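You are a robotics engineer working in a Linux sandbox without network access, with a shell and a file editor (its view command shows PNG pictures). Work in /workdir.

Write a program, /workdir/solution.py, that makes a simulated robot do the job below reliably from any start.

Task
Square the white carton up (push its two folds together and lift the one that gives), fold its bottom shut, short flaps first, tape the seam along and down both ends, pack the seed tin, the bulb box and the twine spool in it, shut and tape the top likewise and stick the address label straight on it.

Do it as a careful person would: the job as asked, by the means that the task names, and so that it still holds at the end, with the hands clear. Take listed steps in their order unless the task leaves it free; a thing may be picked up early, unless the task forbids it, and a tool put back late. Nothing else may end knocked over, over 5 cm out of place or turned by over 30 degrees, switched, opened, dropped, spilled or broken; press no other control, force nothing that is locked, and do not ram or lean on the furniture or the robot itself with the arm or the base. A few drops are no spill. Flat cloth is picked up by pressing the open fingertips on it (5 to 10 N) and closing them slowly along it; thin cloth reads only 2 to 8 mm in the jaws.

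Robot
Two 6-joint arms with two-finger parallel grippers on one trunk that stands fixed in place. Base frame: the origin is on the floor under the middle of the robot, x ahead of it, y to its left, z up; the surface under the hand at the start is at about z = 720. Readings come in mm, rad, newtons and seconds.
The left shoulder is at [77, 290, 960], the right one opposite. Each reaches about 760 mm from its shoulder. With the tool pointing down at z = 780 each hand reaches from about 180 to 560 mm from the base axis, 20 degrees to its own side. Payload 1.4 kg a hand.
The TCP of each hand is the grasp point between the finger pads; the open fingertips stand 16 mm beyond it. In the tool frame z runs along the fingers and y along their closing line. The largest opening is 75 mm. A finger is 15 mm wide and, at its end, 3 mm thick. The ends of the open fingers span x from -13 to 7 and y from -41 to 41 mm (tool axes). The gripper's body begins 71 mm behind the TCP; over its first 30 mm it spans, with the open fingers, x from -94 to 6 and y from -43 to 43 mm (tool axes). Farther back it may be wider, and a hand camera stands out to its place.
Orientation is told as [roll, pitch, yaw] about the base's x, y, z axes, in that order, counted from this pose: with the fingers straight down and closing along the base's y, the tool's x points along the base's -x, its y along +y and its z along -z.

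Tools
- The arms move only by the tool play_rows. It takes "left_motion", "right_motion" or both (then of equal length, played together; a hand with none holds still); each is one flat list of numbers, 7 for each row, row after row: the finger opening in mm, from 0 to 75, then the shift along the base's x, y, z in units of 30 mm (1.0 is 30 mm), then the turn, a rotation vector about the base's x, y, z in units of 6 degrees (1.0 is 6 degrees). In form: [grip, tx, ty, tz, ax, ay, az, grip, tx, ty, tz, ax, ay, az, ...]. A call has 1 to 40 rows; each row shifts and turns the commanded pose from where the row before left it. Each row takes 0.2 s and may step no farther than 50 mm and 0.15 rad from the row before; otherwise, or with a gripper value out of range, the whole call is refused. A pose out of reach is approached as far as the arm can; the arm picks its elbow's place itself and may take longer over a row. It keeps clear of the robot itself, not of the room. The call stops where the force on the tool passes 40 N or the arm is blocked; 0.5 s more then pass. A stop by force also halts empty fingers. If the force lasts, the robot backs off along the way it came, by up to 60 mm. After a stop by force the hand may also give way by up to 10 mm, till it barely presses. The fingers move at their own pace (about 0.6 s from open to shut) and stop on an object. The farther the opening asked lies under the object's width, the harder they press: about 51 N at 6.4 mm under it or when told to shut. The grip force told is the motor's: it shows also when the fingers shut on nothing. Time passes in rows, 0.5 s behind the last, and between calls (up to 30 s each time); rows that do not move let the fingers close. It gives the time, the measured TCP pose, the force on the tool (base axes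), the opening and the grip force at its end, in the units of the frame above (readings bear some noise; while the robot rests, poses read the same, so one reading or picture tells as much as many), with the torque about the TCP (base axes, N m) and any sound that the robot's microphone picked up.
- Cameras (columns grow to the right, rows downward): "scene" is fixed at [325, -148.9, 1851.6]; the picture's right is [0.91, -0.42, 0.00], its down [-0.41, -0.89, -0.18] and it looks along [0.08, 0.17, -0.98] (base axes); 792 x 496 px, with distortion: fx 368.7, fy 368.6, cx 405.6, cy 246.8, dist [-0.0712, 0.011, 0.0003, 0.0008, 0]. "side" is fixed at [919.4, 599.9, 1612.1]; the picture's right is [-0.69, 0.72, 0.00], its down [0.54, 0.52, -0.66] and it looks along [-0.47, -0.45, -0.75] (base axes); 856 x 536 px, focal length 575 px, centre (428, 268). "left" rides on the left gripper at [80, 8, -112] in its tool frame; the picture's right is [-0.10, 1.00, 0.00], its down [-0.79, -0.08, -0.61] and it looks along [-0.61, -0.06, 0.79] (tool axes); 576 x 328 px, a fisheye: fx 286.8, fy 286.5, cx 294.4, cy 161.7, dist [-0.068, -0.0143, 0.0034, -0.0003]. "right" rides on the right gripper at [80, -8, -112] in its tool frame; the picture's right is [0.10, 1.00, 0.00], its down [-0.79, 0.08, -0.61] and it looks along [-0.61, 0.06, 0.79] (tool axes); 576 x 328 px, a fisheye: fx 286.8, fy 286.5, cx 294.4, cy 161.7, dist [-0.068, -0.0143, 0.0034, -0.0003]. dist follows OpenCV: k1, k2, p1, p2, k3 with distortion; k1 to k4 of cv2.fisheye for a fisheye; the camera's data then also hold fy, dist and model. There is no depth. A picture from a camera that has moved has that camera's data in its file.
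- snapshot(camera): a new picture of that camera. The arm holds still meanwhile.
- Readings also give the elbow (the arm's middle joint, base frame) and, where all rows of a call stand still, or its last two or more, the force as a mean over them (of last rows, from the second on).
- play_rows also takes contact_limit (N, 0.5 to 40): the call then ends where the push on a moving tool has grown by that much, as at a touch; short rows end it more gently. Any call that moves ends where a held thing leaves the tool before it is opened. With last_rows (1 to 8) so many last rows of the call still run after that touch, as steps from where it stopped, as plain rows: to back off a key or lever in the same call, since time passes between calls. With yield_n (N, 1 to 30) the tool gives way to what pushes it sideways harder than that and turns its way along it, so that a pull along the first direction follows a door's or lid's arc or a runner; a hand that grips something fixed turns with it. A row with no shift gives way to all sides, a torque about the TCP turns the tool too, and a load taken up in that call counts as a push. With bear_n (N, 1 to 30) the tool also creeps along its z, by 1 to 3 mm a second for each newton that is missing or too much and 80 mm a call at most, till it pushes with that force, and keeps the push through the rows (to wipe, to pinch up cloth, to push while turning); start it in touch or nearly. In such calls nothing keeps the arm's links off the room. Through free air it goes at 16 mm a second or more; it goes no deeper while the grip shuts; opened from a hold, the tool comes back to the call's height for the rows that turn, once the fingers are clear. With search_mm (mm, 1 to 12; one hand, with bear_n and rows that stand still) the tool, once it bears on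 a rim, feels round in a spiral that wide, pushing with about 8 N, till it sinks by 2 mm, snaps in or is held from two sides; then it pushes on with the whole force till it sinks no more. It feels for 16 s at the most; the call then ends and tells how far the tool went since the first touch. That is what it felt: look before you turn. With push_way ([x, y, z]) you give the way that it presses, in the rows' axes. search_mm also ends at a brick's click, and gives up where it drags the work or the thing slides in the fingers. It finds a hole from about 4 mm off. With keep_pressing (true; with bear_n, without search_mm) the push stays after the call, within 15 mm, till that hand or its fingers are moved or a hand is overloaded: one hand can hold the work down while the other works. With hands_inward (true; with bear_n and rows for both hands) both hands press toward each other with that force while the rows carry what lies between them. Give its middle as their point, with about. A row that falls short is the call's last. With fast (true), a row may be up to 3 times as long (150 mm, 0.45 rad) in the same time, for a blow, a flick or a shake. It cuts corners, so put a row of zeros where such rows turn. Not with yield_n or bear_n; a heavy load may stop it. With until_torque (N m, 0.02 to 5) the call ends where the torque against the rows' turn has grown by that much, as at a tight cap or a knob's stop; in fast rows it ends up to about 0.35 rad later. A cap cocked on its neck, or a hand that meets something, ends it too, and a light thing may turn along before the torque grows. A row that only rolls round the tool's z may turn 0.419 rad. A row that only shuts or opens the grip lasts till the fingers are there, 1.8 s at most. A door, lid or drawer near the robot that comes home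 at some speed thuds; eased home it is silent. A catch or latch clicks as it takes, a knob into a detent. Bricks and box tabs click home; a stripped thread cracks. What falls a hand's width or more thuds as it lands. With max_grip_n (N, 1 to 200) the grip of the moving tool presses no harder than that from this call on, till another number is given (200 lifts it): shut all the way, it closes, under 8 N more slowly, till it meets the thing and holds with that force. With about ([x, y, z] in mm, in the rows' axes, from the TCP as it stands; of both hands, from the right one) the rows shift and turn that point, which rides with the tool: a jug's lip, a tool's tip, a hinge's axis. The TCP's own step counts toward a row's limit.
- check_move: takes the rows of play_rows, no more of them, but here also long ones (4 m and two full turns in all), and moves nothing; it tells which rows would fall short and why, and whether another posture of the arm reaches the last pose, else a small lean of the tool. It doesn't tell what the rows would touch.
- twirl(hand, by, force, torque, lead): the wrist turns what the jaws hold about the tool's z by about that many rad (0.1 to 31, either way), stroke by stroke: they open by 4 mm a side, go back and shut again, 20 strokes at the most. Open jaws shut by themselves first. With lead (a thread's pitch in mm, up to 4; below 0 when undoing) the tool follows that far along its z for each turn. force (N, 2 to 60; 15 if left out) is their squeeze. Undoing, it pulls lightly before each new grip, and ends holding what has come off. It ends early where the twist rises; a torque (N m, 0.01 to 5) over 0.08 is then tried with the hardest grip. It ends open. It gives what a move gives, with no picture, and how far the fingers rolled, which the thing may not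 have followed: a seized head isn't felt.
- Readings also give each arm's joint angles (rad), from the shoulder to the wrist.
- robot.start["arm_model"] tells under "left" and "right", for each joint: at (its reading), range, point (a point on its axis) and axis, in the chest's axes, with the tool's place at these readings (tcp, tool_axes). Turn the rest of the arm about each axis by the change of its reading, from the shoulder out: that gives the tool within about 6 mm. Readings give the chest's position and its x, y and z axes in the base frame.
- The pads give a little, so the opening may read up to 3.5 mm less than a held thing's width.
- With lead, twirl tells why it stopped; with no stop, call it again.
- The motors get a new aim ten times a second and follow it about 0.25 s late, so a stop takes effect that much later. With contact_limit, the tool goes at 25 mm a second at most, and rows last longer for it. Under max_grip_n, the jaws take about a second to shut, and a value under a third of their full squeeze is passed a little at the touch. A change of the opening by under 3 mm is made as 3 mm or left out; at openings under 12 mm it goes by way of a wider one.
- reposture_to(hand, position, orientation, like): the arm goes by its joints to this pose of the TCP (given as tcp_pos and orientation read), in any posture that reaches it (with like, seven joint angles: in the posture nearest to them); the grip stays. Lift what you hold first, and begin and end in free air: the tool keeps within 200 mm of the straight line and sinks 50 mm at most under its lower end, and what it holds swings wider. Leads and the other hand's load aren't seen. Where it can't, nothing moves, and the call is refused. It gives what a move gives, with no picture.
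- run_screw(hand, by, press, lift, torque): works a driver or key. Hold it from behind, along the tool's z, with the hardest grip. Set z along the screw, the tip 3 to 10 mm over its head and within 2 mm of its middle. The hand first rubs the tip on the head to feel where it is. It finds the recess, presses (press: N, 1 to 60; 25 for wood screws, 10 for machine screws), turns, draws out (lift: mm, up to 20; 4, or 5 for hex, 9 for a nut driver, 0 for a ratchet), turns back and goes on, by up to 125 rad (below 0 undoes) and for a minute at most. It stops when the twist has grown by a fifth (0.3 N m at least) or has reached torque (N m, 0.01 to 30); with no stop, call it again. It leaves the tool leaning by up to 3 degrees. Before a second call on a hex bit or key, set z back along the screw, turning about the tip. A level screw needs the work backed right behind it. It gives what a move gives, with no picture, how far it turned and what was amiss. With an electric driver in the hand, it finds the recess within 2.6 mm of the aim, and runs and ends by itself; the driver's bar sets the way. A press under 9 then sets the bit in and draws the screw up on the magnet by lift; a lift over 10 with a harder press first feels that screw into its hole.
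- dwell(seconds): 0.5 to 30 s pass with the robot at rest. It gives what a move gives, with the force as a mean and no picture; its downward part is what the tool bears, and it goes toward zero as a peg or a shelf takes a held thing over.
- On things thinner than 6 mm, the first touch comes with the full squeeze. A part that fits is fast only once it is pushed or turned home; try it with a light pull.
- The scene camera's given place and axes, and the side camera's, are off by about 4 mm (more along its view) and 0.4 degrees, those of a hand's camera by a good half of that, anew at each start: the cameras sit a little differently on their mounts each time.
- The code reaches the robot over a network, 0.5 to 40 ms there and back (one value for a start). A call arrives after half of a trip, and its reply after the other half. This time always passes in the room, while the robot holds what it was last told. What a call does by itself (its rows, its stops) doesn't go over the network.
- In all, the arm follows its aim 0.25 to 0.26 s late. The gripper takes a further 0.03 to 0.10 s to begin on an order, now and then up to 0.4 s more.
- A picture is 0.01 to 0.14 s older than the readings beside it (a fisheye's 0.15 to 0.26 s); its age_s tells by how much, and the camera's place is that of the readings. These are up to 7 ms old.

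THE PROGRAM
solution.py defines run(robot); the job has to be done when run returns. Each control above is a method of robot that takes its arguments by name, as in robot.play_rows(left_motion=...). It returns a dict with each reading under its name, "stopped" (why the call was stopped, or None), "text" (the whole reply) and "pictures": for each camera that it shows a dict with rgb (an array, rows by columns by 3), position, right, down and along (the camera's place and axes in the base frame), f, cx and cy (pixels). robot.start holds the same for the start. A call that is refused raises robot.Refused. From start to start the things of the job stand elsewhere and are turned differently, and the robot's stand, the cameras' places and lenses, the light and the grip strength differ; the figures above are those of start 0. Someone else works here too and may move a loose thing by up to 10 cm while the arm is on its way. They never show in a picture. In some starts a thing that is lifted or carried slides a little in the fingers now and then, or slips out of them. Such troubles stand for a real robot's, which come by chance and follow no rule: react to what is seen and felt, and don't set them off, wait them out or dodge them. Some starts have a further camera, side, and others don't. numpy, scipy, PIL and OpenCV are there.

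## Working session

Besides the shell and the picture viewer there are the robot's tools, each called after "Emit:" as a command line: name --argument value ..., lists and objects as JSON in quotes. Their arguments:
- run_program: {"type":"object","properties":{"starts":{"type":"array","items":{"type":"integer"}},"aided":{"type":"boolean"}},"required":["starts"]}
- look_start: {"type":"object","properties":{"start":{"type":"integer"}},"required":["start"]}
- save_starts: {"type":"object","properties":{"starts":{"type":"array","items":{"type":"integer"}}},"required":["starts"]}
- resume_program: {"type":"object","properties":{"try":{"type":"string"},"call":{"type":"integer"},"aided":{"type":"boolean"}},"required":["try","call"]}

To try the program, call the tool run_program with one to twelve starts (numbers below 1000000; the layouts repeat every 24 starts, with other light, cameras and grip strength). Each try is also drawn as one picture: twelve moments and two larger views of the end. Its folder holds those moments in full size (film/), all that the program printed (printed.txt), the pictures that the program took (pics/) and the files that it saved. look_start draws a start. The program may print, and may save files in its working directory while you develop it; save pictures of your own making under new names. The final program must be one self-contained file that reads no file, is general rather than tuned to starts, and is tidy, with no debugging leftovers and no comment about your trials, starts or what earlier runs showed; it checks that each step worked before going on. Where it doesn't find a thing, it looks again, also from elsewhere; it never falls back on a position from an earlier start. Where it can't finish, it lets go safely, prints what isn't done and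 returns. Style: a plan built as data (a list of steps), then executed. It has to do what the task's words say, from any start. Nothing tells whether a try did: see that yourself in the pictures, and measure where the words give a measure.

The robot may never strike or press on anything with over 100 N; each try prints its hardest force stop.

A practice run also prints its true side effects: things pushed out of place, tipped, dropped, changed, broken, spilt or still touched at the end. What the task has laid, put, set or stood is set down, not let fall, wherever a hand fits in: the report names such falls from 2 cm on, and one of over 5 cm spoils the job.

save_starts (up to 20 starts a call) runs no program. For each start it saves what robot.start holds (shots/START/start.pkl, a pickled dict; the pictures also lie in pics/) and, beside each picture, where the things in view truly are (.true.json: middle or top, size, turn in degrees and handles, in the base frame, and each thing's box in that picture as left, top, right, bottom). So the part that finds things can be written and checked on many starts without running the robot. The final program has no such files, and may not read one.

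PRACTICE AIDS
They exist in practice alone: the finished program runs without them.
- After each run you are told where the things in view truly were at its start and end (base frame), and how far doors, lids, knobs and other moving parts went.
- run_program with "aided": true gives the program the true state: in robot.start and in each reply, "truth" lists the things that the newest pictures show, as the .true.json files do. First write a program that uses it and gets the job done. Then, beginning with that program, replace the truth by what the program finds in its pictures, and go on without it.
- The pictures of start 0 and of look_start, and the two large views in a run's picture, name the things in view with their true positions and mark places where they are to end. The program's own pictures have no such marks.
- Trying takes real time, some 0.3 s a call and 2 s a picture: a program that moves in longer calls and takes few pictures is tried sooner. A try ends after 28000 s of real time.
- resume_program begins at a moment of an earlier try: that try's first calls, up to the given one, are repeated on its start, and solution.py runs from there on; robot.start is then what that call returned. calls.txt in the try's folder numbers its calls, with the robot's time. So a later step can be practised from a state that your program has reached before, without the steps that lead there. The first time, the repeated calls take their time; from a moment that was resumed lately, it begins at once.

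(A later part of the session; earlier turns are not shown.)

```bash
cd /workdir; cat dev/src/00_head.py dev/src/50_job.py
```

```text
"""Set up a flat carton, pack it, tape it shut and label it, with two soft-jointed arms.

Lengths are in mm and angles in degrees (joint angles in rad). A pose is a 4 x 4 matrix.
"""
import re
from collections import namedtuple
from contextlib import suppress
from functools import lru_cache
from itertools import chain, product

import cv2
import numpy as np
from scipy import ndimage
from scipy.optimize import least_squares
from scipy.spatial.distance import cdist
from scipy.spatial.transform import Rotation

TABLE = 720.0
X, Y, Z = np.eye(3)
inverse = np.linalg.inv
norm = np.linalg.norm


class Failed(Exception):
    """A step did not work."""


# ---------------------------------------------------------------- geometry

def unit(vector):
    vector = np.asarray(vector, float)
    return vector / (norm(vector, axis=-1, keepdims=True) + 1e-12)


def wrap(angle, period=360.0):
    return (angle + period / 2) % period - period / 2


def sin(angle):
    return np.sin(np.radians(angle))


def cos(angle):
    return np.cos(np.radians(angle))


def bearing(vector):
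    return np.degrees(np.arctan2(vector[1], vector[0]))


def shift(x=0.0, y=0.0, z=0.0):
    pose = np.eye(4)
    pose[:3, 3] = x, y, z
    return pose


def rx(angle):
    c, s = cos(angle), sin(angle)
    return np.array([[1, 0, 0, 0], [0, c, -s, 0], [0, s, c, 0], [0, 0, 0, 1.0]])


def ry(angle):
    c, s = cos(angle), sin(angle)
    return np.array([[c, 0, s, 0], [0, 1, 0, 0], [-s, 0, c, 0], [0, 0, 0, 1.0]])


def rz(angle):
    c, s = cos(angle), sin(angle)
    return np.array([[c, -s, 0, 0], [s, c, 0, 0], [0, 0, 1, 0], [0, 0, 0, 1.0]])


def twist(six):
    """The pose made of a shift and a rotation vector."""
    pose = shift(*six[:3])
    pose[:3, :3] = cv2.Rodrigues(np.radians(np.asarray(six[3:], float)))[0]
    return pose


def nudged(pose, six):
    """The pose shifted, and turned about its own origin, in the base's axes."""
    result = shift(*(pose[:3, 3] + six[:3]))
    result[:3, :3] = twist(six)[:3, :3] @ pose[:3, :3]
    return result


def difference(start, end):
    """The six numbers that nudge one pose onto the other."""
    turn = Rotation.from_matrix(end[:3, :3] @ start[:3, :3].T).as_rotvec(degrees=True)
    return np.r_[end[:3, 3] - start[:3, 3], turn]


def between(start, end, part):
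    return nudged(start, difference(start, end) * part)


def close(pose, other, distance, turn):
    """Whether two poses agree, as seen from above."""
    off = difference(pose, other)
    return norm(off[:2]) < distance and abs(off[5]) < turn


def carry(pose, points):
    return np.asarray(points, float) @ pose[:3, :3].T + pose[:3, 3]


def on_table(x, y, yaw):
    return shift(x, y, TABLE) @ rz(yaw)
# ---------------------------------------------------------------- knowing the table

# Views of the flat carton for calibration: inward heading, tilt, roll, the camera's distance.
VIEWS = ((95, 40, -5, 400), (65, 30, 35, 350), (5, 55, 125, 390), (-20, 55, 175, 300),
         (-20, 30, 15, 360), (65, 10, -65, 370), (90, 50, -165, 400), (60, 55, -120, 380))
FIXED = [block(np.eye(4), (230, 2000), (-1500, 1500), (0, TABLE)), block(np.eye(4), (-200, 153), (-360, 360), (0, 960))]
UNSURVEYED = block(np.eye(4), (230, 2000), (-1500, 1500), (TABLE, TABLE + 65))


class Bench(Rig):
    """The rig, and what is known about the things on the table."""

    def __init__(self, robot):
        super().__init__(robot)
        self.flat = self.carton = None
        self.outcomes = []      # the ways in which the carton may have come to lie since it was last seen
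        self.things, self.board = {}, []

    def around(self, *without):
        """The board and the things on the table as blocks."""
        parts = [part for name, pose in self.things.items() if name not in without for part in solids(name, pose)]
        return self.board + (parts if self.things else [UNSURVEYED])

    def obstacles(self, *without):
        """All that an arm can run into, without the named things and the numbered panels of the carton."""
        panels = self.carton.panels() if self.carton else []
        return FIXED + self.around(*without) + [panel for i, panel in enumerate(panels) if i not in without]

    def go(self, orders, speed=240.0):
        self.travel({arm: as_order(order) for arm, order in orders.items()}, self.obstacles(), speed)

    def park(self, *arms):
        away = [arm for arm in arms or self.arms if not arm.parked]
        if away:
            self.go({arm: PARKED for arm in away})
        for arm in away:
            self.anchor(arm, PARKED)

    def overviews(self):
        """Pictures from above: as things are, then with the arms out of the way on this side or that."""
        yield self.scene()
        for swing in (0, -0.5, 0.5):
            self.go({arm: PARKED + [swing, 0, 0, 0, 0, 0] for arm in self.arms})
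            yield self.scene()

    def close_views(self):
        """Pictures of the table from the hands."""
        for x, y in ((420, 480), (600, 450), (420, 250), (620, 220)):
            views = {}
            for arm in self.arms:
                target = np.array([x, arm.side * y, TABLE])
                poses = [arm.view(target, bearing(target - arm.base), tilt, 0, distance)
                         for distance in (380, 450) for tilt in (5, 20)]
                views[arm] = Order(arm.choose(poses, lambda pose: [pose], 75, self.obstacles()), 75)
            self.go(views)
            yield from self.glance(*self.arms)

    def search(self, what, finder, more=()):
        for picture in chain(self.overviews(), more):
            found = finder(picture)
            if found is not None:
                return found
        raise Failed(f"the {what} is not to be seen")

    def see_flat(self):
        self.flat = self.search("flat carton", find_flat)
        return self.flat

    def see_lying(self):
        """The pose that the lying carton would have if flat, and how far it is open."""
        self.flat, self.carton = self.search("carton", lambda picture: find_lying(picture, self.flat, self.clutter()))
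        return self.flat, self.carton.corner if self.carton else 0

    def see_carton(self):
        guesses = self.outcomes or [self.carton]
        self.carton = self.search("carton", lambda picture: find_carton(picture, guesses, self.clutter()))
        self.outcomes = []
        return self.carton

    def glimpse(self, flaps):
        """Look at the carton, whose flaps should be at these angles now, past the arms; give the picture."""
        guess, picture = self.carton.folded(flaps), self.scene()
        self.carton = find_carton(picture, [guess], self.clutter()) or guess
        return picture

    def see(self, name):
        pose = self.things[name] = self.search(name, lambda picture: find_thing(picture, name), self.close_views())
        if name == LABEL:   # its free end is toward the robot
            self.things[LABEL] = pose @ rz(0 if pose[:2, 0] @ pose[:2, 3] > 0 else 180)
            self.things[FEEDER] = self.things[LABEL] @ shift(26)
        return self.things[name]

    def clutter(self):
        """What to disregard in a picture, as balls: the arms, and the board if it could pass for the shut carton."""
        parts = [arm.shape(arm.joints, arm.grip) for arm in self.arms]
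        if self.carton and self.carton.flaps[LEFT] == SHUT:
            parts += [moved(pose, beads((-x, 15 - y, up, 15), (-x, y - 15, up, 15), 14))
                      for pose, (x, y, z) in self.board for up in np.arange(20 - z, z, 30)]
        return np.vstack(parts)

    def calibrate_arms(self):
        """Find the scene camera's distance and each arm's errors from views of the flat carton, whose size is known."""
        for arm in self.arms:
            self.anchor(arm, PARKED)
        self.scene_pose = self.search("flat carton", lambda picture: locate_flat(picture, True)[0])
        self.board = find_board(self.scene(), self.see_flat())
        for arm in self.arms:
            flat, views, stuck = self.see_flat(), [], np.zeros(6)
            for heading, tilt, roll, distance in VIEWS:
                poses = [arm.view(flat[:3, 3] + (x, 0, 10), -arm.side * heading, tilt, -arm.side * roll, distance)
                         for x in (0, 40, -30, 80)]
                poses = [pose for pose in poses if arm.ease([pose], 75, self.obstacles()) > 10]
                if poses:
                    self.go({arm: Order(poses[0], 75)})
                    views.append((*self.glance(arm), arm.bent))
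                    stuck += np.clip(arm.aim - arm.joints, -0.01, 0.01) * arm.way
            arm.friction = arm.friction + stuck / (len(views) + 4)
            self.park(arm)
            if not calibrate(arm, views, flat):
                raise Failed(f"the {arm.name} arm could not be calibrated")

    def survey(self):
        for name in (LABEL, TIN, BULBS, SPOOL, GUN):
            self.see(name)
```

```bash
cd /workdir; sed -n 470,904p dev/src/55_steps.py
```

```text
            self.grip_short_flaps(carton, leans)
            self.outcomes = [carton, carton._replace(pose=shift(z=-6) @ way[-1])]
            self.bring(way, leans)
            self.release_short_flaps(shift(z=-6) @ way[-1], leans)
        raise Failed("the carton would not come to its place")

    # ---- folding

    def roll_flap(self, arm, index, grips, peak, rest, out, midway=()):
        """Crease a flap by turning it between the finger pads, which loads the carton with no push."""
        carton, start = self.carton, self.carton.flaps[index]

        def hand(grip, angle, out=0.0):
            return pinch(carton, index, angle, *grip, out)
        grip = arm.choose(grips, lambda g: [hand(g, start, out), hand(g, start), hand(g, peak / 2), hand(g, peak),
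                                            hand(g, rest, out)], 24, FIXED + self.around(), 9)
        self.go({arm: Order(hand(grip, start, out), 40)})
        self.move({arm: hand(grip, start)}, speed=60)
        self.shut(40, arm)
        self.check_flaps(arm)
        legs = [{arm: Order(hand(grip, angle), push=-2 * Z), "speed": 65} for angle in np.linspace(start, peak, 7)[1:]]
        self.move(*legs[:4])
        if norm(arm.lag) > 17:
            self.move(*legs[2::-1], {arm: hand(grip, start)}, {arm: Order(grip=40), "rows": 3},
                      {arm: hand(grip, start, out)})
            raise Failed("a flap jams")
        self.move(*midway, *legs[4:])
        self.move({arm: hand(grip, (peak + rest) / 2)}, {arm: hand(grip, rest)}, {arm: Order(grip=22), "rows": 3},
                  {arm: hand(grip, rest, out)}, speed=85)
        self.carton = carton.folded({index: rest})

    def crease_short_flaps(self):
        self.turn(self.folding)
        for index, heading in ((RIGHT, 90), (LEFT, -90)):     # a long flap that leans inward is in the way
            if self.carton.flaps[index] > (-1.5 if self.failures else 1.5):
                self.roll_flap(self.right, index, [(0, heading, lean, 45) for lean in (25, 35, 15, 45)], -16, -3, 55)
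                self.park()
                self.see_carton()
        for index, along, heading, leans in ((FAR, -10, -90, (35, 45, 25)), (NEAR, 0, 90, (25, 35, 15))):
            if self.carton.flaps[index] < 12:
                self.roll_flap(self.left, index, [(along, heading, lean, 40) for lean in leans], 47, 22, 55)
        self.park()
        if min(self.see_carton().flaps[:4:2]) < 10:
            raise Failed("a short flap took no crease")

    def press_flaps(self, fingers, peak, rest):
        """Press creased flaps far down, so that they spring back less; the hands' pushes on the carton cancel.

        For each arm, fingers has its flap, the place along it, the hand's heading and roll, and its least tilt.
        Without a flap of its own, the left hand braces the left wall.
        """
        carton, flaps = self.see_carton(), {arm: finger[0] for arm, finger in fingers.items()}
        start, extra = min(carton.flaps[index] for index in flaps.values()), dict.fromkeys(fingers, 0.0)
        if start > rest - 8:
            return

        def hands(angle, up=0.0, share=1.0):
            orders = {}
            for arm, (index, along, turn, roll, least) in fingers.items():
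                point, push = flap_push(carton, index, angle, np.interp(angle, (55, 85), (60, 51)), along)
                hand = tool(point + up * Z, bearing(carton.pose[:, 0]) + turn, np.clip(105 - angle, least, 53), roll)
                orders[arm] = Order(hand, 0, share * (push + extra[arm] * unit(push)))
            brace = carton.wall(LEFT) @ tool((3 + up / 1.5, -5, 38 + up), 180, 60)
            return {self.left: Order(brace, 0, orders[self.right].push * [-1, -1, 0]), **orders}
        self.go(hands(start - 14, 45))
        self.move(hands(start - 14), {**hands(start + 2), "speed": 40})
        for angle in np.arange(peak, start + 6, -12)[::-1]:
            for _ in range(3):
                self.move(hands(angle), speed=40)
                behind = {arm: -arm.lag @ carton.flap(index, angle)[:3, 0] for arm, index in flaps.items()}
                extra = {arm: np.clip(extra[arm] + 0.12 * behind[arm], -2.5, 3) for arm in flaps}
                if max(behind.values()) < 6:
                    break
        self.move(*(hands(angle, share=0) for angle in (rest + 25, rest + 5, rest - 15)), hands(rest - 15, 50, 0))
        self.carton = carton.folded(dict.fromkeys(flaps.values(), rest))
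        self.park()
        if min(np.take(self.see_carton().flaps, list(flaps.values()))) < rest - 12:
            raise Failed("the flaps spring up too far")

    def press_short_flaps(self):
        self.press_flaps({self.left: (FAR, 0, 250, 15, 30), self.right: (NEAR, 0, 0, 0, 28)}, 108, 55)

    def tuck_short_flaps(self):
        """Hold both short flaps down with the open left hand, and lay the right long flap over them."""
        left, right = self.arms
        carton = self.see_carton()
        heading, (far_rest, _, near_rest) = bearing(carton.pose[:, 0]), carton.flaps[:3]
        if min(far_rest, near_rest) > 68 and carton.flaps[RIGHT] > 17:
            return

        def near(angle, up=0.0):
            point, push = flap_push(carton, NEAR, angle, 45, -5)
            return Order(tool(point + up * Z, heading + 5, 55), 0, 0.8 * push)

        def far(angle, reach=56, up=0.0):
            point, push = flap_push(carton, FAR, angle, reach, 5)
            return Order(tool(point + up * Z, heading - 90, 32) @ shift(y=-39), 75, 0.8 * push)
        left.point = np.array([0, 39, FINGERTIP])
        self.go({left: far(far_rest - 10, up=35), right: near(near_rest - 10, 35)})
        self.move({right: near(near_rest - 10)}, {right: near(72)}, {right: near(87)}, speed=50)
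        self.move({left: far(far_rest - 8)}, {left: far(68, 61)}, {left: far(79, 66)}, speed=40)
        self.settle(left, within=3)
        self.move({left: far(93, 67)}, speed=25)
        left.unload()
        self.move({right: near(70).to}, {right: shift(*-110 * carton.pose[:3, 0]) @ near(70, 30).to})
        self.glimpse({FAR: 86, NEAR: 86})
        if min(self.carton.flaps[:4:2]) < 70 or abs((inverse(carton.pose) @ self.carton.pose)[0, 3]) > 14:
            raise Failed("a short flap slipped past the fingers")
        self.carton = carton.folded({FAR: 88, NEAR: 88})
        self.roll_flap(right, RIGHT, [(-76, 90, lean, 42) for lean in (70, 64, 58)], 66, 31, 70,
                       [{left: shift(z=up) @ left.goal @ shift(z=-60)} for up in (0, 50)])
        self.park()
        flaps = self.see_carton().flaps
        if min(flaps[FAR], flaps[NEAR]) < 65 or flaps[RIGHT] < 18:
            raise Failed("the short flaps did not stay down")

    def fold_long_flaps(self):
        """Press the right long flap down, crease the left one, and press both flat, so that they stay as a low roof."""
        finger = {self.right: (RIGHT, 5, 0, 0, 53)}
        if self.carton.flaps[LEFT] < 22:
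            self.press_flaps(finger, 93, 46)
            self.roll_flap(self.right, LEFT, [(72, -90, lean, 48) for lean in (70, 62, 54, 46)], 70, 36, 90)
            self.park()
            if self.see_carton().flaps[LEFT] < 22:
                raise Failed("the left long flap took no crease")
        self.press_flaps({self.left: (LEFT, -20, -90, 0, 50), **finger}, 93, 46)

    # ---- taping

    def roller(self, along, up, pitch, push=(0, 0), speed=40.0):
        """A leg that takes the gun's roller to a place in the plane of the seam.

        The handle is ahead, raised by the pitch, or by more where the arm would not reach it.
        """
        seam = self.carton.seam
        place, grasp = seam @ shift(along, 3, up + self.rise - 11), rz(180) @ rx(90) @ inverse(GUN_REST) @ TAPING
        hand = max((place @ ry(-pitch - more) @ grasp for more in range(0, 17, 4)),
                   key=lambda pose: min(0.15, self.left.joints_for(pose)[1]))
        return {self.left: Order(hand, push=push[0] * seam[:3, 0] + push[1] * Z), "rows": 2, "speed": speed}

    def roll_on(self, *legs):
        """Play legs that end with the roller on the carton's top, and note its height there."""
        self.move(*legs)
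        self.rise = np.clip(self.rise - self.left.lag[2], -6, 14)

    def run_out(self):
        """Roll the tape on to the far end and down it, and cut it off. The roller goes round the edge out of touch."""
        at, back, self.heard = self.roller, (-5, 0), ""
        self.roll_on(at(57, 12, 45, DOWN), at(102, 12, 25, DOWN))
        if "rip" not in self.heard:
            raise Failed("no tape comes off the gun")
        for up in (-8, -15):
            self.move(at(102, 15, 25), at(123, 15, 20))
            self.move(at(123, up, 20))
            self.move(at(117, up, 20, back, 20))
            if self.left.lag[2] > -11:
                break
        else:
            raise Failed("the roller does not get round the edge")
        self.move(at(117, -55, 20, back))
        self.move(*(at(117, -52, pitch, (-4, 0)) for pitch in (35, 48, 60)))
        self.move(at(157, -45, 60), at(157, 80, 55, speed=100))

    def first_strip(self):
        """Squeeze the roof flat between the right hand's fingers, and tape its far half down."""
        seam, at = self.carton.seam, self.roller

        def astride(angle, force, up=0.0):
            hand = seam @ tool((-80, 0, 60 * cos(angle) + 2 + up), 0, 55)
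            return {self.right: Order(hand, min(75, 154 - 120 * sin(angle)), -force * Z)}
        self.go(astride(30, 0, 50))
        self.move(astride(30, 0, 15))
        self.move(*map(astride, range(40, 91, 10), (1, 3, 6, 9, 12, 15)), speed=30)
        if self.right.tip[2] > seam[2, 3] + 12:
            raise Failed("the long flaps do not shut")
        self.glimpse(dict.fromkeys(range(4), SHUT))
        self.go({self.left: at(17, 60, 45)[self.left]}, 150)
        self.move(at(17, 22, 45))
        self.check_gun()
        self.roll_on(at(17, 12, 45, DOWN, 15))
        self.run_out()
        self.move({self.right: shift(z=45) @ self.right.goal})

    def whole_strip(self):
        """Hold the carton down beside the seam, and tape from the near end over the seam to the far end."""
        at, on = self.roller, (5, 0)
        track = block(self.carton.seam, (-180, 180), (-25, 25), (-60, 240))
        hold = self.right.choose([holding(self.carton, *way) for way in HOLDS],
                                 lambda pose: [pose, shift(z=50) @ pose], 0, [track, *self.around()])
        self.go({self.right: Order(shift(z=35) @ hold, 0)})
        self.touch(self.right, hold, 19)
        self.glimpse({})
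        self.go({self.left: at(-137, 70, 70)[self.left]}, 150)
        self.check_gun()
        self.move(at(-132, -45, 75, speed=100), at(-117, -45, 75, on, 15), at(-117, -6, 75, on))
        if self.left.lag @ self.carton.seam[:3, 0] < -13:
            raise Failed("the carton slides away from the roller")
        self.move(at(-117, min(self.left.lag[2], 14) - 4, 75, on))
        self.move(at(-121, 0, 75), at(-121, 18, 70))
        self.move(at(-88, 18, 50))
        self.roll_on(at(-88, 12, 50, DOWN, 15))
        self.move(at(-47, 12, 45, DOWN))
        self.run_out()
        self.move({self.right: shift(z=50) @ hold})

    def seam_taped(self, start, share):
        picture = self.glimpse({})
        return taped(picture, self.carton.seam, range(start, 98, 3)) > share

    def ends_taped(self):
        """Look at both end walls with the hand cameras."""
        walls = dict(zip(self.arms, map(self.carton.wall, (FAR, NEAR))))
        views = {arm: [arm.view(carry(wall, [0, 0, 25]), bearing(-wall[:, 0]) + arm.side * aside, tilt, 0, distance)
                       for aside in (30, 45, 58, 70) for tilt in (25, 35, 15) for distance in (260, 310)]
                 for arm, wall in walls.items()}
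        self.go({arm: Order(arm.choose(views[arm], lambda view: [view], 75, self.obstacles(), 20), 75)
                 for arm in self.arms})
        shares = [taped(picture, wall @ ry(90), range(-40, -16, 2))
                  for picture, wall in zip(self.glance(*self.arms), walls.values())]
        self.park()
        return min(shares) > 0.9

    def tape(self):
        self.ready_gun(TAPING)
        if self.carton.flaps[LEFT] == SHUT and not self.seam_taped(45, 0.5):
            self.carton = self.carton.folded({LEFT: 46, RIGHT: 46})
        if self.carton.flaps[LEFT] == SHUT:
            self.slide_carton(self.folding, 1.5)
        self.grip_gun(TAPING)
        self.hub = self.see_hub()
        if abs(np.median(self.hub) - 38) > 10:
            raise Failed("the fingers are not in their place on the tape gun")
        self.lift(self.left, GUN, TAPING)
        self.check_gun()
        self.left.point = (inverse(TAPING) @ GUN_REST)[:3, 3]
        if self.see_carton().flaps[LEFT] != SHUT:
            self.first_strip()
        self.whole_strip()
        self.left.point = Z * FINGERTIP
        try:
            self.set_down(self.left, GUN, self.gun_park, TAPING)
        except Failed as trouble:
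            print(f"Laying the tape gun down: {trouble}.")
            self.recover()
            self.ready_gun(CARRYING)
        self.park()
        if not (self.seam_taped(-96, 0.95) and self.ends_taped()):
            raise Failed("the tape has gaps")

    # ---- turning over and packing

    def slide_carton(self, place, slack=1.0):
        """Slide the carton, whose upper end is shut, to a place."""
        for _ in range(4):
            seam = self.see_carton().seam
            goal = shift(z=seam[2, 3] - TABLE) @ place
            if close(seam, goal, 20 * slack, 6 * slack):
                return self.carton
            self.outcomes = [self.carton, self.carton._replace(pose=shift(z=-HEIGHT / 2) @ goal)]
            self.slide(seam, goal, [(85, 40, 0), (-85, -40, 0)], 1, 40, 32, 2.35 * self.weight)
        raise Failed("the carton would not slide to its place")

    def line_up(self):
        return self.slide_carton(self.flipping)

    def turn_over(self):
        """Lift the carton between two fingertips on its ends, and roll it upright with them."""
        if self.see_carton().flaps[LEFT] != SHUT:
            return
        carton = self.line_up()

        def hands(up, roll, force=0.0, apart=0.0):
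            return {arm: Order(spindle(carton, arm, up, roll, apart), 0, -force * carton.wall(1 - arm.side)[:3, 0])
                    for arm in self.arms}
        self.go(hands(60, 0, apart=55))
        self.move(hands(0, 0, apart=20), {**hands(0, 0), "speed": 30}, {**hands(0, 0, 7), "rows": 4})
        for arm in self.arms:
            arm.load = (self.weight / 2, arm.point)
        self.move(*(hands(up, roll, 7) for up, roll in ROLLING[:-1]), {**hands(*ROLLING[-1], 7), "speed": 40}, speed=65)
        for arm in self.arms:
            arm.unload()
        self.move({**hands(-27, 184), "rows": 3}, hands(10, 175, apart=45))
        self.carton = Carton(shift(z=2 - FLAP) @ carton.pose, 90, (0,) * 4 + (90,) * 4)
        self.park()
        if taped(self.scene(), carton.seam, range(-60, 60, 3)) > 0.5:
            self.carton = carton
            raise Failed("the carton did not turn")
        self.see_carton()

    def shows_inside(self, picture, name):
        level = self.carton.pose @ shift(z=FLOOR + SIZES[name][2])
        points = grid(level, range(-100, 101, 4), range(-70, 71, 4)).reshape(-1, 3)
        points = points[in_sight(points, picture.pose[:3, 3], self.carton.panels())]
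        mask = ndimage.binary_opening(TINTS[name](*balanced(picture)), np.ones((11, 11) if picture.fisheye else (3, 3)))
        return 16 * read_at(mask, picture.project(points), 0).sum() > 650

    def inside(self, name):
        """Whether a thing lies in the open carton; where a wall may hide it from above, a hand looks in."""
        if self.shows_inside(self.glimpse({}), name):
            return True
        arm, floor = self.packer(name)[0], carry(self.carton.pose, FLOOR * Z)
        heading = bearing(floor - arm.base)
        views = [arm.view(floor + carry(rz(heading), [beyond, 0, 0]), heading, tilt, 0, distance)
                 for beyond in (90, 60, 30, 0) for tilt in (0, 6, 12) for distance in (410, 385)]
        self.go({arm: Order(arm.choose(views, lambda view: [view], 75, self.obstacles(), 16), 75)})
        picture, = self.glance(arm)
        self.park(arm)
        return self.shows_inside(picture, name)

    def lower_into(self, arm, grasp, along, across, lean):
        """Take a thing in through the middle of the opening and set it down at one side, with the hand leaning."""
        def hand(up, share=1.0, swing=0.0):
            place = shift(along * (0.6 + 0.4 * share), across * share, FLOOR + up + 28 * abs(sin(lean)))
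            return {arm: arm.swung(self.carton.pose @ place @ rx(lean * share) @ grasp, swing)}
        way = [hand(205, 0, 20), hand(110, 0.5, 7), hand(55)]
        self.go(way[0], 170)
        self.move(*way[1:], hand(12), speed=60)
        if arm.lag[2] < -15:
            self.move(*way[::-1], speed=60)
            raise Failed("the hand is stuck in the carton")
        arm.unload()
        self.move(hand(-2), speed=25)
        self.move({arm: Order(grip=arm.width + 13), "rows": 4})
        self.move(*way[::-1], speed=90)
        self.park(arm)

    def pack(self, name, along, across, lean):
        self.turn(self.packing)
        if not (self.failures and self.inside(name)):
            if self.failures:
                self.make_room(name)
            self.see(name)
            arm, grips = self.packer(name)
            grip = self.pick(arm, name, grips)
            self.lower_into(arm, top_grasp(name, 0, *grip[1:]), along, across, lean)
            if not self.inside(name):
                raise Failed(f"the {name} does not show in the carton")
        self.weight += WEIGHTS[name]

    # ---- the label

    def stick_label(self):
        """Peel the label off by its free end, lay it on the top, and dab it down with the other hand."""
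        left, right = self.arms
        goal = self.see_carton().seam @ shift(0, -15, 1.5)
        label = self.see(LABEL) @ shift(z=SIZES[LABEL][2])
        pattern = face_view(self.scene(), label, 104, 66)

        def hand(frame, grip, up=0.0):
            pitch, heading, roll = grip
            return frame @ shift(3 * min(self.failures, 2) - 46, 0, up) @ ry(pitch) @ tool((0, 0, 0), heading, 90, roll)

        def dab(along, up, force=0.0):
            return {left: Order(goal @ tool((along, -1, up), -105, 28), 0, -force * Z), "speed": 20 if force else 100}
        grip = right.choose(product((20, 28, 36, 44), (0, 20, -20, 40, -40), (-90, 90)),
                            lambda g: [hand(label @ shift(-35), g), hand(label, g), hand(label, g, 90),
                                       hand(goal, g, 70), hand(goal @ shift(-40), g, 14)],
                            24, self.obstacles(LABEL, FEEDER), 10)
        self.go({right: Order(hand(label @ shift(-45), grip, 50), 24)})
        self.move({right: hand(label @ shift(-35), grip)})
        self.settle(right, within=2)
        self.move({right: hand(label, grip)}, speed=30)
        self.shut(20, right)
        self.move({right: hand(label, grip, 50), "speed": 30}, {right: hand(label, grip, 110)}, speed=60)
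        del self.things[LABEL]
        self.go({right: hand(goal @ shift(10), grip, 100)}, 120)
        if find_print(self.scene(), label, pattern) is not None:
            raise Failed("the label stayed on the feeder")
        self.move({right: hand(goal @ shift(11), grip, 55)}, speed=60)
        self.move({right: hand(goal @ shift(4), grip, 25)}, {right: hand(goal, grip, 4)}, speed=30)
        self.go({left: dab(38, 60)[left]})
        self.move(dab(38, 15), dab(38, 0, 4))
        self.move(dab(38, 20), dab(-3, 15), dab(-3, 0, 7))
        self.move({right: Order(hand(goal, grip, 7), 8), "rows": 3},
                  {right: hand(goal @ shift(-40), grip, 7)}, speed=20)
        self.move({right: hand(goal @ shift(-60), grip, 50)})
        self.park(right)
        self.move(dab(-3, 20), dab(-40, 15), dab(-40, 0, 5))
        self.move(dab(-40, 60))
        self.park()
        turn = find_print(self.scene(), self.see_carton().seam, pattern)
        if turn is None or abs(turn) > 8:
            raise Failed("the label does not lie straight on the carton")


def closing(end):
    return [(f"crease the short {end} flaps", Job.crease_short_flaps),
            (f"fold the short {end} flaps", Job.press_short_flaps),
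            (f"tuck the short {end} flaps in", Job.tuck_short_flaps),
            (f"fold the long {end} flaps", Job.fold_long_flaps),
            (f"tape the {end}", Job.tape)]


PLAN = [
    ("calibrate the arms", Job.calibrate_arms),
    ("find the things", Job.survey),
    ("make room beside the bulb box", Job.make_room, BULBS),
    ("make room beside the seed tin", Job.make_room, TIN),
    ("choose the working places", Job.choose_places),
    ("lay the tape gun ready", Job.ready_gun),
    ("slide the flat carton to its place", Job.place_flat),
    ("square the carton up", Job.square_up),
    ("stand it bottom up", Job.stand_up),
    *closing("bottom"),
    ("line the carton up", Job.line_up),
    ("turn it over", Job.turn_over),
    ("pack the seed tin", Job.pack, TIN, 44, 41, 16),
    ("pack the bulb box", Job.pack, BULBS, 44, -41, -16),
    ("pack the twine spool", Job.pack, SPOOL, -46, -21, -11),
    *closing("top"),
    ("put the tape gun back", Job.return_gun),
    ("stick the label on", Job.stick_label),
]


def attempt(job, what, step, *arguments, tries=6):
    """Do a step; after a failure, let go and begin it anew. Tell whether it has worked."""
    for job.failures in range(tries):
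        try:
            step(job, *arguments)
            return True
        except (Failed, job.robot.Refused) as trouble:
            print(f"Trying to {what}: {trouble}.")
            with suppress(Failed, job.robot.Refused):
                job.recover()
    return False


def run(robot):
    job = Job(robot)
    for index, step in enumerate(PLAN):
        if not attempt(job, *step):
            print("Not done:", "; ".join(what for what, *_ in PLAN[index:]))
            return
    print("The carton is packed, taped and labelled.")
```

```bash
cd /workdir; cat dev/src/20_arm.py
```

```text
# ---------------------------------------------------------------- arms

JOINT_LOW = np.array([-2.583, -1.536, 0.035, -1.536, 0.035, -2.059])
JOINT_HIGH = np.array([3.019, 2.059, 3.054, 1.536, 3.107, 2.059])
UPPER_ARM, FOREARM, ELBOW_KINK = 264.0, np.hypot(245, 60), np.arctan2(60, 245)
FLANGE = shift(166.3, 0, -44) @ ry(90)
STIFFNESS = np.array([80.0, 80, 80, 10, 10, 10])          # of the motors, N m / rad
GIVE = np.radians([0.07, 0.07, 0.08, 0.55, 0.55, 0.55])   # behind the motors, rad / N m
BACKLASH = np.radians([0.15, 0, 0, 0, 0.1, 0.12])
FRICTION = np.radians([0.35, 0.35, 0.35, 0.85, 0.85, 0.7])  # how far each joint stays behind its command
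GEARING = np.radians([0.14, 0.135, 0.16, 0.4, 0.4, 0.4])  # how much farther for each N m that it bears
DROOP = np.radians([0.1, 0.2, 0.2, 0.05, 0.1, 0.05])
LEAD = np.array([0, 0, 0, 0.7, 0.4, 0.4])                 # rows by which the wrist trails the other joints
FINGERTIP = 16.0
PARKED = np.array([-1.0, -0.25, 1.95, 0.95, 1.57, 0.0])


def tool(tip, heading=0.0, tilt=0.0, roll=0.0):
    """The hand with its fingertips at a point, tilted from upright to point toward a heading."""
    return shift(*tip) @ rz(heading) @ ry(-tilt) @ rz(roll) @ ry(180) @ shift(z=-FINGERTIP)


# What an arm does in one leg: where to (a pose or joint angles), the finger opening, the push at the end.
Order = namedtuple("Order", "to grip push", defaults=(None, None, (0, 0, 0)))
# One moment of a leg: the joint angles, the way in which each joint goes, the push, the finger opening.
Stage = namedtuple("Stage", "q way push grip")


def as_order(order):
    return order if isinstance(order, Order) else Order(order)


class Arm:
    """One arm: its kinematics, its errors as calibrated, and what it was last told."""

    def __init__(self, name, side):
        self.name, self.side = name, side
        self.base = np.array([60, 300 * side, 960.0])
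        self.mount = shift(79.55, 7.75 * side, -112) @ rz(5.6 * side) @ ry(-37.8) @ rz(90)
        self.errors = np.zeros(15)      # joint zeros, the base's place, the camera's mount
        self.friction = FRICTION
        self.trim = np.zeros((2, 6))    # friction and bias beyond the usual, at the present place
        self.unload()
        self.push = np.zeros(3)
        self.grip = 75.0
        self.way = np.zeros(6)          # the direction in which each joint last moved
        self.aim = self.sent = self.joints = self.width = None

    def unload(self):
        self.load = (0.0, np.zeros(3))  # weight in N and its place in the tool frame
        self.held = np.zeros((0, 4))    # the shape of what the hand holds
        self.taken = None               # its name, the place it came from, and the grasp
        self.point = Z * FINGERTIP      # where pushes act, in the tool frame

    def links(self, q):
        """The frames of the six joints and of the tool."""
        a, s = np.degrees(q), self.side
        frames = [shift(*self.base) @ rz(-s * a[0])]
        for step in (shift(20) @ ry(a[1]), shift(z=UPPER_ARM) @ ry(a[2] - 90), shift(245, 0, 60) @ ry(a[3]),
                     shift(74) @ rz(s * (a[4] - 90)), rx(-s * a[5]), FLANGE):
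            frames.append(frames[-1] @ step)
        return frames

    def solve(self, pose):
        """Nominal joint angles for a pose, and their margin to the limits (negative: out of reach)."""
        wrist = carry(pose, [-44, 0, -166.3]) - self.base
        yaw = bearing(wrist)
        fingers = (rz(-yaw) @ pose)[:3, 2]
        pitch = np.radians(wrap(bearing([fingers[0], -fingers[2]]) - 60) + 60)
        swing = np.arcsin(np.clip(fingers[1], -1, 1))
        out, up = norm(wrist[:2]) - 20 - 74 * np.cos(pitch), wrist[2] + 74 * np.sin(pitch)
        bend = (out ** 2 + up ** 2 - UPPER_ARM ** 2 - FOREARM ** 2) / (2 * UPPER_ARM * FOREARM)
        elbow = np.arccos(np.clip(bend, -1, 0.995))
        shoulder = np.arctan2(out, up) - np.arctan2(FOREARM * np.sin(elbow), UPPER_ARM + FOREARM * np.cos(elbow))
        rest = (rz(yaw) @ ry(np.degrees(pitch)) @ rz(np.degrees(swing))).T @ pose @ ry(-90)
        q = np.array([-self.side * np.radians(yaw), shoulder, elbow + ELBOW_KINK,
                      pitch + np.pi / 2 - shoulder - elbow - ELBOW_KINK, np.pi / 2 + self.side * swing,
                      -self.side * np.arctan2(rest[2, 1], rest[1, 1])])
        return q, min((q - JOINT_LOW).min(), (JOINT_HIGH - q).min(), 2 * (0.98 - bend))

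    def jacobian(self, frames, point):
        """How a point of the tool moves with each joint, in m / rad."""
        axes = np.array([-self.side * frames[0][:3, 2], frames[1][:3, 1], frames[2][:3, 1], frames[3][:3, 1],
                         self.side * frames[4][:3, 2], -self.side * frames[5][:3, 0]])
        return np.cross(axes, point - np.array([frame[:3, 3] for frame in frames[:6]])) / 1000

    def load_torque(self, frames):
        return -self.load[0] * self.jacobian(frames, carry(frames[6], self.load[1]))[:, 2]

    def sag(self, q):
        """How far gravity bends each joint beyond its motor's reading."""
        frames = self.links(q)
        torque = self.load_torque(frames)
        for weight, link, place in ((12, 2, (0, 0, 0)), (6, 3, (0, 0, 0)), (5, 4, (0, 0, 0)), (7, 6, (-40, 0, -105))):
            torque[:link] -= weight * self.jacobian(frames, carry(frames[link], place))[:link, 2]
        return torque * GIVE

    def true_pose(self, bent, errors=None):
        errors = self.errors if errors is None else errors
        return shift(*errors[6:9]) @ self.links(bent + np.radians(errors[:6]))[6]

    def camera_pose(self, bent, errors=None):
        errors = self.errors if errors is None else errors
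        return self.true_pose(bent, errors) @ nudged(self.mount, errors[9:15])

    def joints_for(self, pose):
        """The motor angles that truly bring the tool to a pose, and their margin."""
        q, margin = self.solve(shift(*-self.errors[6:9]) @ pose)
        q = q - np.radians(self.errors[:6]) - self.sag(q)
        return q, min(margin + 0.1, (q - JOINT_LOW).min(), (JOINT_HIGH - q).min(), q[2] - ELBOW_KINK - 0.2)

    def shape(self, q, opening):
        """The forearm, the wrist and the hand as balls."""
        frames = [shift(*self.errors[6:9]) @ frame for frame in self.links(q + np.radians(self.errors[:6]))]
        return np.vstack([moved(frames[2], FOREARM_SHAPE), moved(frames[4], WRIST_SHAPE),
                          moved(self.true_pose(q + self.sag(q)), np.vstack([hand_shape(opening), self.held]))])

    @property
    def bent(self):
        return self.joints + self.sag(self.joints) - BACKLASH * self.way

    @property
    def pose(self):
        """Where the tool is."""
        return self.true_pose(self.bent)

    @property
    def goal(self):
        """Where the tool was last sent."""
        return self.true_pose(self.aim + self.sag(self.aim))

    @property
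    def parked(self):
        return norm(self.aim - PARKED) < 0.01

    @property
    def tip(self):
        return carry(self.pose, self.point)

    @property
    def lag(self):
        """How far the fingertips are held back from their goal."""
        return carry(self.goal, self.point) - self.tip

    def view(self, target, heading, tilt, roll, distance):
        """The pose from which the hand's camera sees a point just ahead of the fingers."""
        hand = tool((0, 0, 0), heading, tilt, roll)
        eye = target - hand[:3, :3] @ unit([-0.42, 0, 0.9]) * distance
        return shift(*(eye - (hand @ self.mount)[:3, 3])) @ hand

    def swung(self, pose, angle):
        """The pose with the fingers swung outward, away from the shoulder, which takes less reach."""
        return nudged(pose, np.r_[0, 0, 0, angle * unit(np.cross(pose[:3, 3] - self.base, Z))])

    def ease(self, poses, opening, blocks):
        """How easily the arm takes some poses: the least of its room in mm and its joints' margin in 0.01 rad."""
        joints, margins = zip(*map(self.joints_for, poses))
        if min(margins) < 0:
            return 100 * min(margins) - 10
        return min(100 * min(margins), *(gap(self.shape(q, opening), blocks) for q in joints))

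    def choose(self, options, poses, opening, blocks, enough=14):
        """The first option whose poses come easily enough, or else the easiest."""
        best = (-np.inf, None)
        for option in options:
            best = max(best, (self.ease(poses(option), opening, blocks), option), key=lambda pair: pair[0])
            if best[0] >= enough:
                break
        if best[0] < -18:
            raise Failed(f"the {self.name} hand has no reach or no room")
        return best[1]

    def route(self, end, opening, blocks, other):
        """Eleven sets of joint angles that lead to others, clear of blocks and the other arm."""
        chance = np.random.default_rng(0)

        def room(q):
            balls = self.shape(q, opening)
            return min(gap(balls, blocks), apart(balls, other) - 10, norm(balls[7, :2] - self.base[:2]) - 70)

        def escape(q):
            """Short steps from a tight place into the open."""
            way = [q]
            for _ in range(4):
                if room(q) < 38:
                    steps = q + unit(chance.normal(size=(40, 6))) * [0.08, 0.08, 0.08, 0.12, 0.12, 0.1]
                    q = max([q, *steps.clip(JOINT_LOW + 0.03, JOINT_HIGH - 0.03)],
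                            key=lambda step: room(step) + room((way[-1] + step) / 2))
                way.append(q)
            return way
        out, back = escape(self.aim), escape(end)
        wanted, best = min(36, room(out[-1]), room(back[-1])) - 4, (-np.inf, None)
        for spread in np.linspace(0, 0.7, 200):
            via = chance.normal(size=6) * [0.7, 0.7, 0.7, 0.7, 0.7, 1] - [0, 0.8, 0.2, 0, 0, 0]
            via = np.clip((out[-1] + back[-1]) / 2 + spread * via,
                          JOINT_LOW + [0.2, 0.2, 0.6, 0.1, 0.2, 0.1], JOINT_HIGH - 0.15)
            least = wanted
            for part, q in product(np.linspace(0.07, 1, 12), (out[-1], back[-1])):
                least = min(least, room(q + (via - q) * part))
                if least <= best[0]:
                    break
            else:
                best = least, via
                if least == wanted:
                    break
        if best[0] < min(8, wanted - 8):
            raise Failed(f"the {self.name} arm finds no free way")
        return np.array([*out, best[1], *back[::-1]])

    def leg(self, start, target, count):
        """Joint angles along a straight leg to a pose, or to other joint angles."""
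        parts = np.arange(1, count + 1) / count
        if target.ndim == 1:
            return [start + (target - start) * part for part in parts]
        origin = self.true_pose(start + self.sag(start))
        whole = difference(origin, target)
        path = [self.joints_for(nudged(origin, whole * part)) for part in parts]
        if min(margin for _, margin in path) < -0.12:
            raise Failed(f"the {self.name} hand cannot reach {target[:3, 3].round()}")
        return [q for q, _ in path]

    def command(self, stage):
        """The pose to ask for so that the joints, against friction and load, come to their angles and give a push."""
        frames = self.links(stage.q)
        torque = self.jacobian(frames, carry(frames[6], self.point)) @ stage.push
        friction = self.friction + self.trim[0] + GEARING * abs(torque - self.sag(stage.q) / GIVE)
        q = stage.q + friction * stage.way + self.trim[1] - DROOP + (torque - self.load_torque(frames)) / STIFFNESS
        return self.links(np.clip(q, JOINT_LOW + 0.01, JOINT_HIGH - 0.01))[6]

    def slackened(self, stage):
        """The stage with friction bearing part of the load, where the command is far enough off to seem blocked."""
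        frames = self.links(stage.q)
        if self.load[0] < 2 or norm((self.command(stage) - frames[6])[:3, 3]) < 42:
            return stage
        return stage._replace(way=0.4 * np.sign(self.load_torque(frames).round(2)))

    def follow(self, order, count):
        """The stages of one leg; the first only takes up the friction."""
        path = np.array([self.aim] + self.leg(self.aim, self.aim if order.to is None else order.to, count))
        pushes = np.linspace(self.push, self.push if order.to is None else order.push, count + 1)
        steps = np.diff(path, axis=0)
        self.aim, self.push = path[-1], pushes[-1]
        self.grip = self.grip if order.grip is None else float(order.grip)
        stages = []
        for q, came, goes, push in zip(path, [steps[0], *steps], [0, *steps[1:], 0], pushes):
            self.way = np.clip(self.way + came / np.radians(0.15), -1, 1)
            stages.append(Stage(q + LEAD * goes, self.way, push, self.grip))
        return stages

    def learn(self):
        """Trim the commands by what the joints lack of their aim, and set out for the rest."""
        lack = np.clip(self.aim - self.joints, -0.015, 0.015)
        lack *= abs(lack) > 0.0015
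        self.trim = np.clip(self.trim + [lack * self.way / 2, lack * abs(self.way) / 2], -0.012, 0.012)
        self.way = np.where(lack, np.sign(lack), self.way)

    def duration(self, order, speed):
        """The rows that a leg needs."""
        rows = 0 if order.grip is None else abs(order.grip - self.grip) / 25
        if order.to is not None:
            whole = difference(self.goal, order.to if order.to.ndim == 2 else self.true_pose(order.to))
            rows = max(rows, max(norm(whole[:3]), 3 * norm(whole[3:])) / (0.2 * speed))
        return int(np.ceil(rows))


class Rig:
    """Both arms and the cameras."""

    def __init__(self, robot):
        self.robot, self.heard = robot, ""
        self.scene_pose = None      # the scene camera's, once it is known better than told
        self.left, self.right = self.arms = Arm("left", 1), Arm("right", -1)
        self.read(robot.start)
        for arm in self.arms:
            arm.aim, arm.sent = arm.joints, arm.links(arm.joints)[6]

    def read(self, reply):
        for arm in self.arms:
            arm.joints = np.delete(reply[arm.name + "_joint angles"], 2)
            arm.width = reply[arm.name + "_width"]
        self.heard += reply.get("heard") or ""
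        return reply

    def wait(self, seconds=0.5):
        self.read(self.robot.dwell(seconds=seconds))

    def send(self, arm, q):
        """Command joint angles by an absolute order, so that the arm's command is known."""
        pose = arm.links(q)[6]
        angles = Rotation.from_matrix((pose @ ry(180))[:3, :3]).as_euler("xyz")
        with suppress(self.robot.Refused):
            self.read(self.robot.reposture_to(hand=arm.name, position=pose[:3, 3].tolist(), orientation=angles.tolist(),
                                              like=np.insert(q, 2, 0).tolist()))
        arm.sent = pose

    def anchor(self, arm, q):
        self.send(arm, q)
        arm.aim, arm.way, arm.push = q, np.zeros(6), np.zeros(3)

    def move(self, *legs, speed=150.0, **options):
        """Play legs one after another.

        A leg maps arms to an Order or just its target, and may set its own "speed" in mm/s or least "rows".
        """
        moving = [arm for arm in self.arms if any(arm in leg for leg in legs)]
        stages, hitches = self.stages(moving, legs, speed), 0
        while stages:
            rows, numbers = self.call_rows(moving, stages)
            motions = {arm.name + "_motion": rows[:, i].ravel().tolist() for i, arm in enumerate(moving)}
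            reply = self.read(self.robot.play_rows(**motions, **options))
            last = re.search(r"(?:out of reach|stopped in).*?row (\d+)", reply["text"])
            reached = numbers[int(last[1]) - 1 if last else -1]
            hitches += bool(last)
            if reply["stopped"] or hitches > 3:
                for arm, stage in zip(moving, stages[reached]):
                    arm.grip = stage.grip
                for arm in self.arms:
                    self.anchor(arm, arm.joints)
                raise Failed(reply["stopped"] or "a pose is out of reach")
            for arm, stage in zip(moving, stages[reached]) if last else ():
                self.send(arm, arm.solve(arm.command(stage))[0])
            stages = stages[reached + 1:]

    @staticmethod
    def stages(moving, legs, speed):
        """The stages of some legs for all moving arms, whose aims are brought up to date if all legs can be done."""
        stages, before = [], [Stage(arm.aim, arm.way, arm.push, arm.grip) for arm in moving]
        try:
            for leg in legs:
                orders = {arm: as_order(leg.get(arm)) for arm in moving}
                rows = [arm.duration(order, leg.get("speed", speed)) for arm, order in orders.items()]
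                count, ways = max(leg.get("rows", 1), *rows), np.array([arm.way for arm in moving])
                first, *rest = zip(*(arm.follow(order, count) for arm, order in orders.items()))
                turning = abs(ways - [stage.way for stage in first]).max() > 1
                stages += [first, *rest] if turning or not stages else rest
        except Failed:
            for arm, stage in zip(moving, before):
                arm.aim, arm.way, arm.push, arm.grip = stage
            raise
        return stages

    @staticmethod
    def call_rows(moving, stages):
        """The rows of one call, for as many stages as fit in, and the number of the stage that each row belongs to."""
        rows, numbers = [], []

        def add(stage):
            steps = np.array([difference(arm.sent, arm.command(own)) for arm, own in zip(moving, stage)])
            parts = int(max(norm(steps[:, :3], axis=1).max() / 49, norm(steps[:, 3:], axis=1).max() / 8.5)) + 1
            rows.extend([np.c_[[own.grip for own in stage], steps / parts / [30, 30, 30, 6, 6, 6]]] * parts)
            numbers.extend([number] * parts)
            for arm, step in zip(moving, steps):
                arm.sent = nudged(arm.sent, step)
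        for number, stage in enumerate(stages):
            add(stage)
            if len(rows) >= 32:
                break
        slack = [arm.slackened(own) for arm, own in zip(moving, stage)]
        if any(a is not b for a, b in zip(slack, stage)):
            for ending in (stage, stage, slack):
                add(ending)
        return np.array(rows), numbers

    def travel(self, orders, blocks, speed=240.0):
        """Take hands through free air by their joints, together where they keep apart."""
        ways = {arm: np.tile(arm.aim, (11, 1)) for arm in self.arms}
        for arm, order in orders.items():
            other, arm.trim = self.arms[arm is self.left], np.zeros((2, 6))
            end = order.to if order.to.ndim == 1 else arm.joints_for(order.to)[0]
            ways[arm] = arm.route(end.clip(JOINT_LOW + 0.03, JOINT_HIGH - 0.03), max(arm.grip, order.grip or 0), blocks,
                                  other.shape(ways[other][-1], other.grip))
        sweeps = [[arm.shape(q, 75) for q in np.linspace(way[:-1], way[1:], 5, axis=1).reshape(-1, 6)]
                  for arm, way in ways.items()]
        distances = [apart(*pair) for pair in zip(*sweeps)]
        together = min(distances) >= min(40, distances[0], distances[-1]) - 2
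        for group in [orders] if together else [[arm] for arm in orders]:
            stops = [i for i in range(1, 11) if i == 5 or any(norm(ways[arm][i] - ways[arm][i - 1]) for arm in group)]
            self.move(*({arm: Order(ways[arm][i], orders[arm].grip if i > 4 else None) for arm in group}
                        for i in stops), speed=speed)

    def shut(self, force, *arms):
        self.move({**{arm: Order(grip=0) for arm in arms}, "rows": 6}, max_grip_n=force)

    def settle(self, *arms, within=1.2):
        """Bring hands that hang in free air closer to their goals."""
        for _ in range(4):
            self.wait()
            off = [arm for arm in arms if norm(arm.lag) > within]
            if not off:
                return
            for arm in off:
                arm.learn()
            self.move({arm: Order() for arm in off})

    def touch(self, arm, pose, force):
        """Land the fingertips gently, then press; tell how much higher than planned they rest."""
        self.move({arm: shift(z=15) @ pose}, {arm: shift(z=-2) @ pose, "speed": 25},
                  {arm: Order(pose, push=-force * Z), "rows": 3})
        return -arm.lag[2]

    def scene(self):
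        return Picture(self.robot.snapshot(camera="scene")["pictures"]["scene"], self.scene_pose)

    def glance(self, *arms):
        """Pictures from hand cameras, once the arms have come to rest."""
        self.wait()
        return [Picture(self.robot.snapshot(camera=arm.name)["pictures"][arm.name], arm.camera_pose(arm.bent))
                for arm in arms]
```

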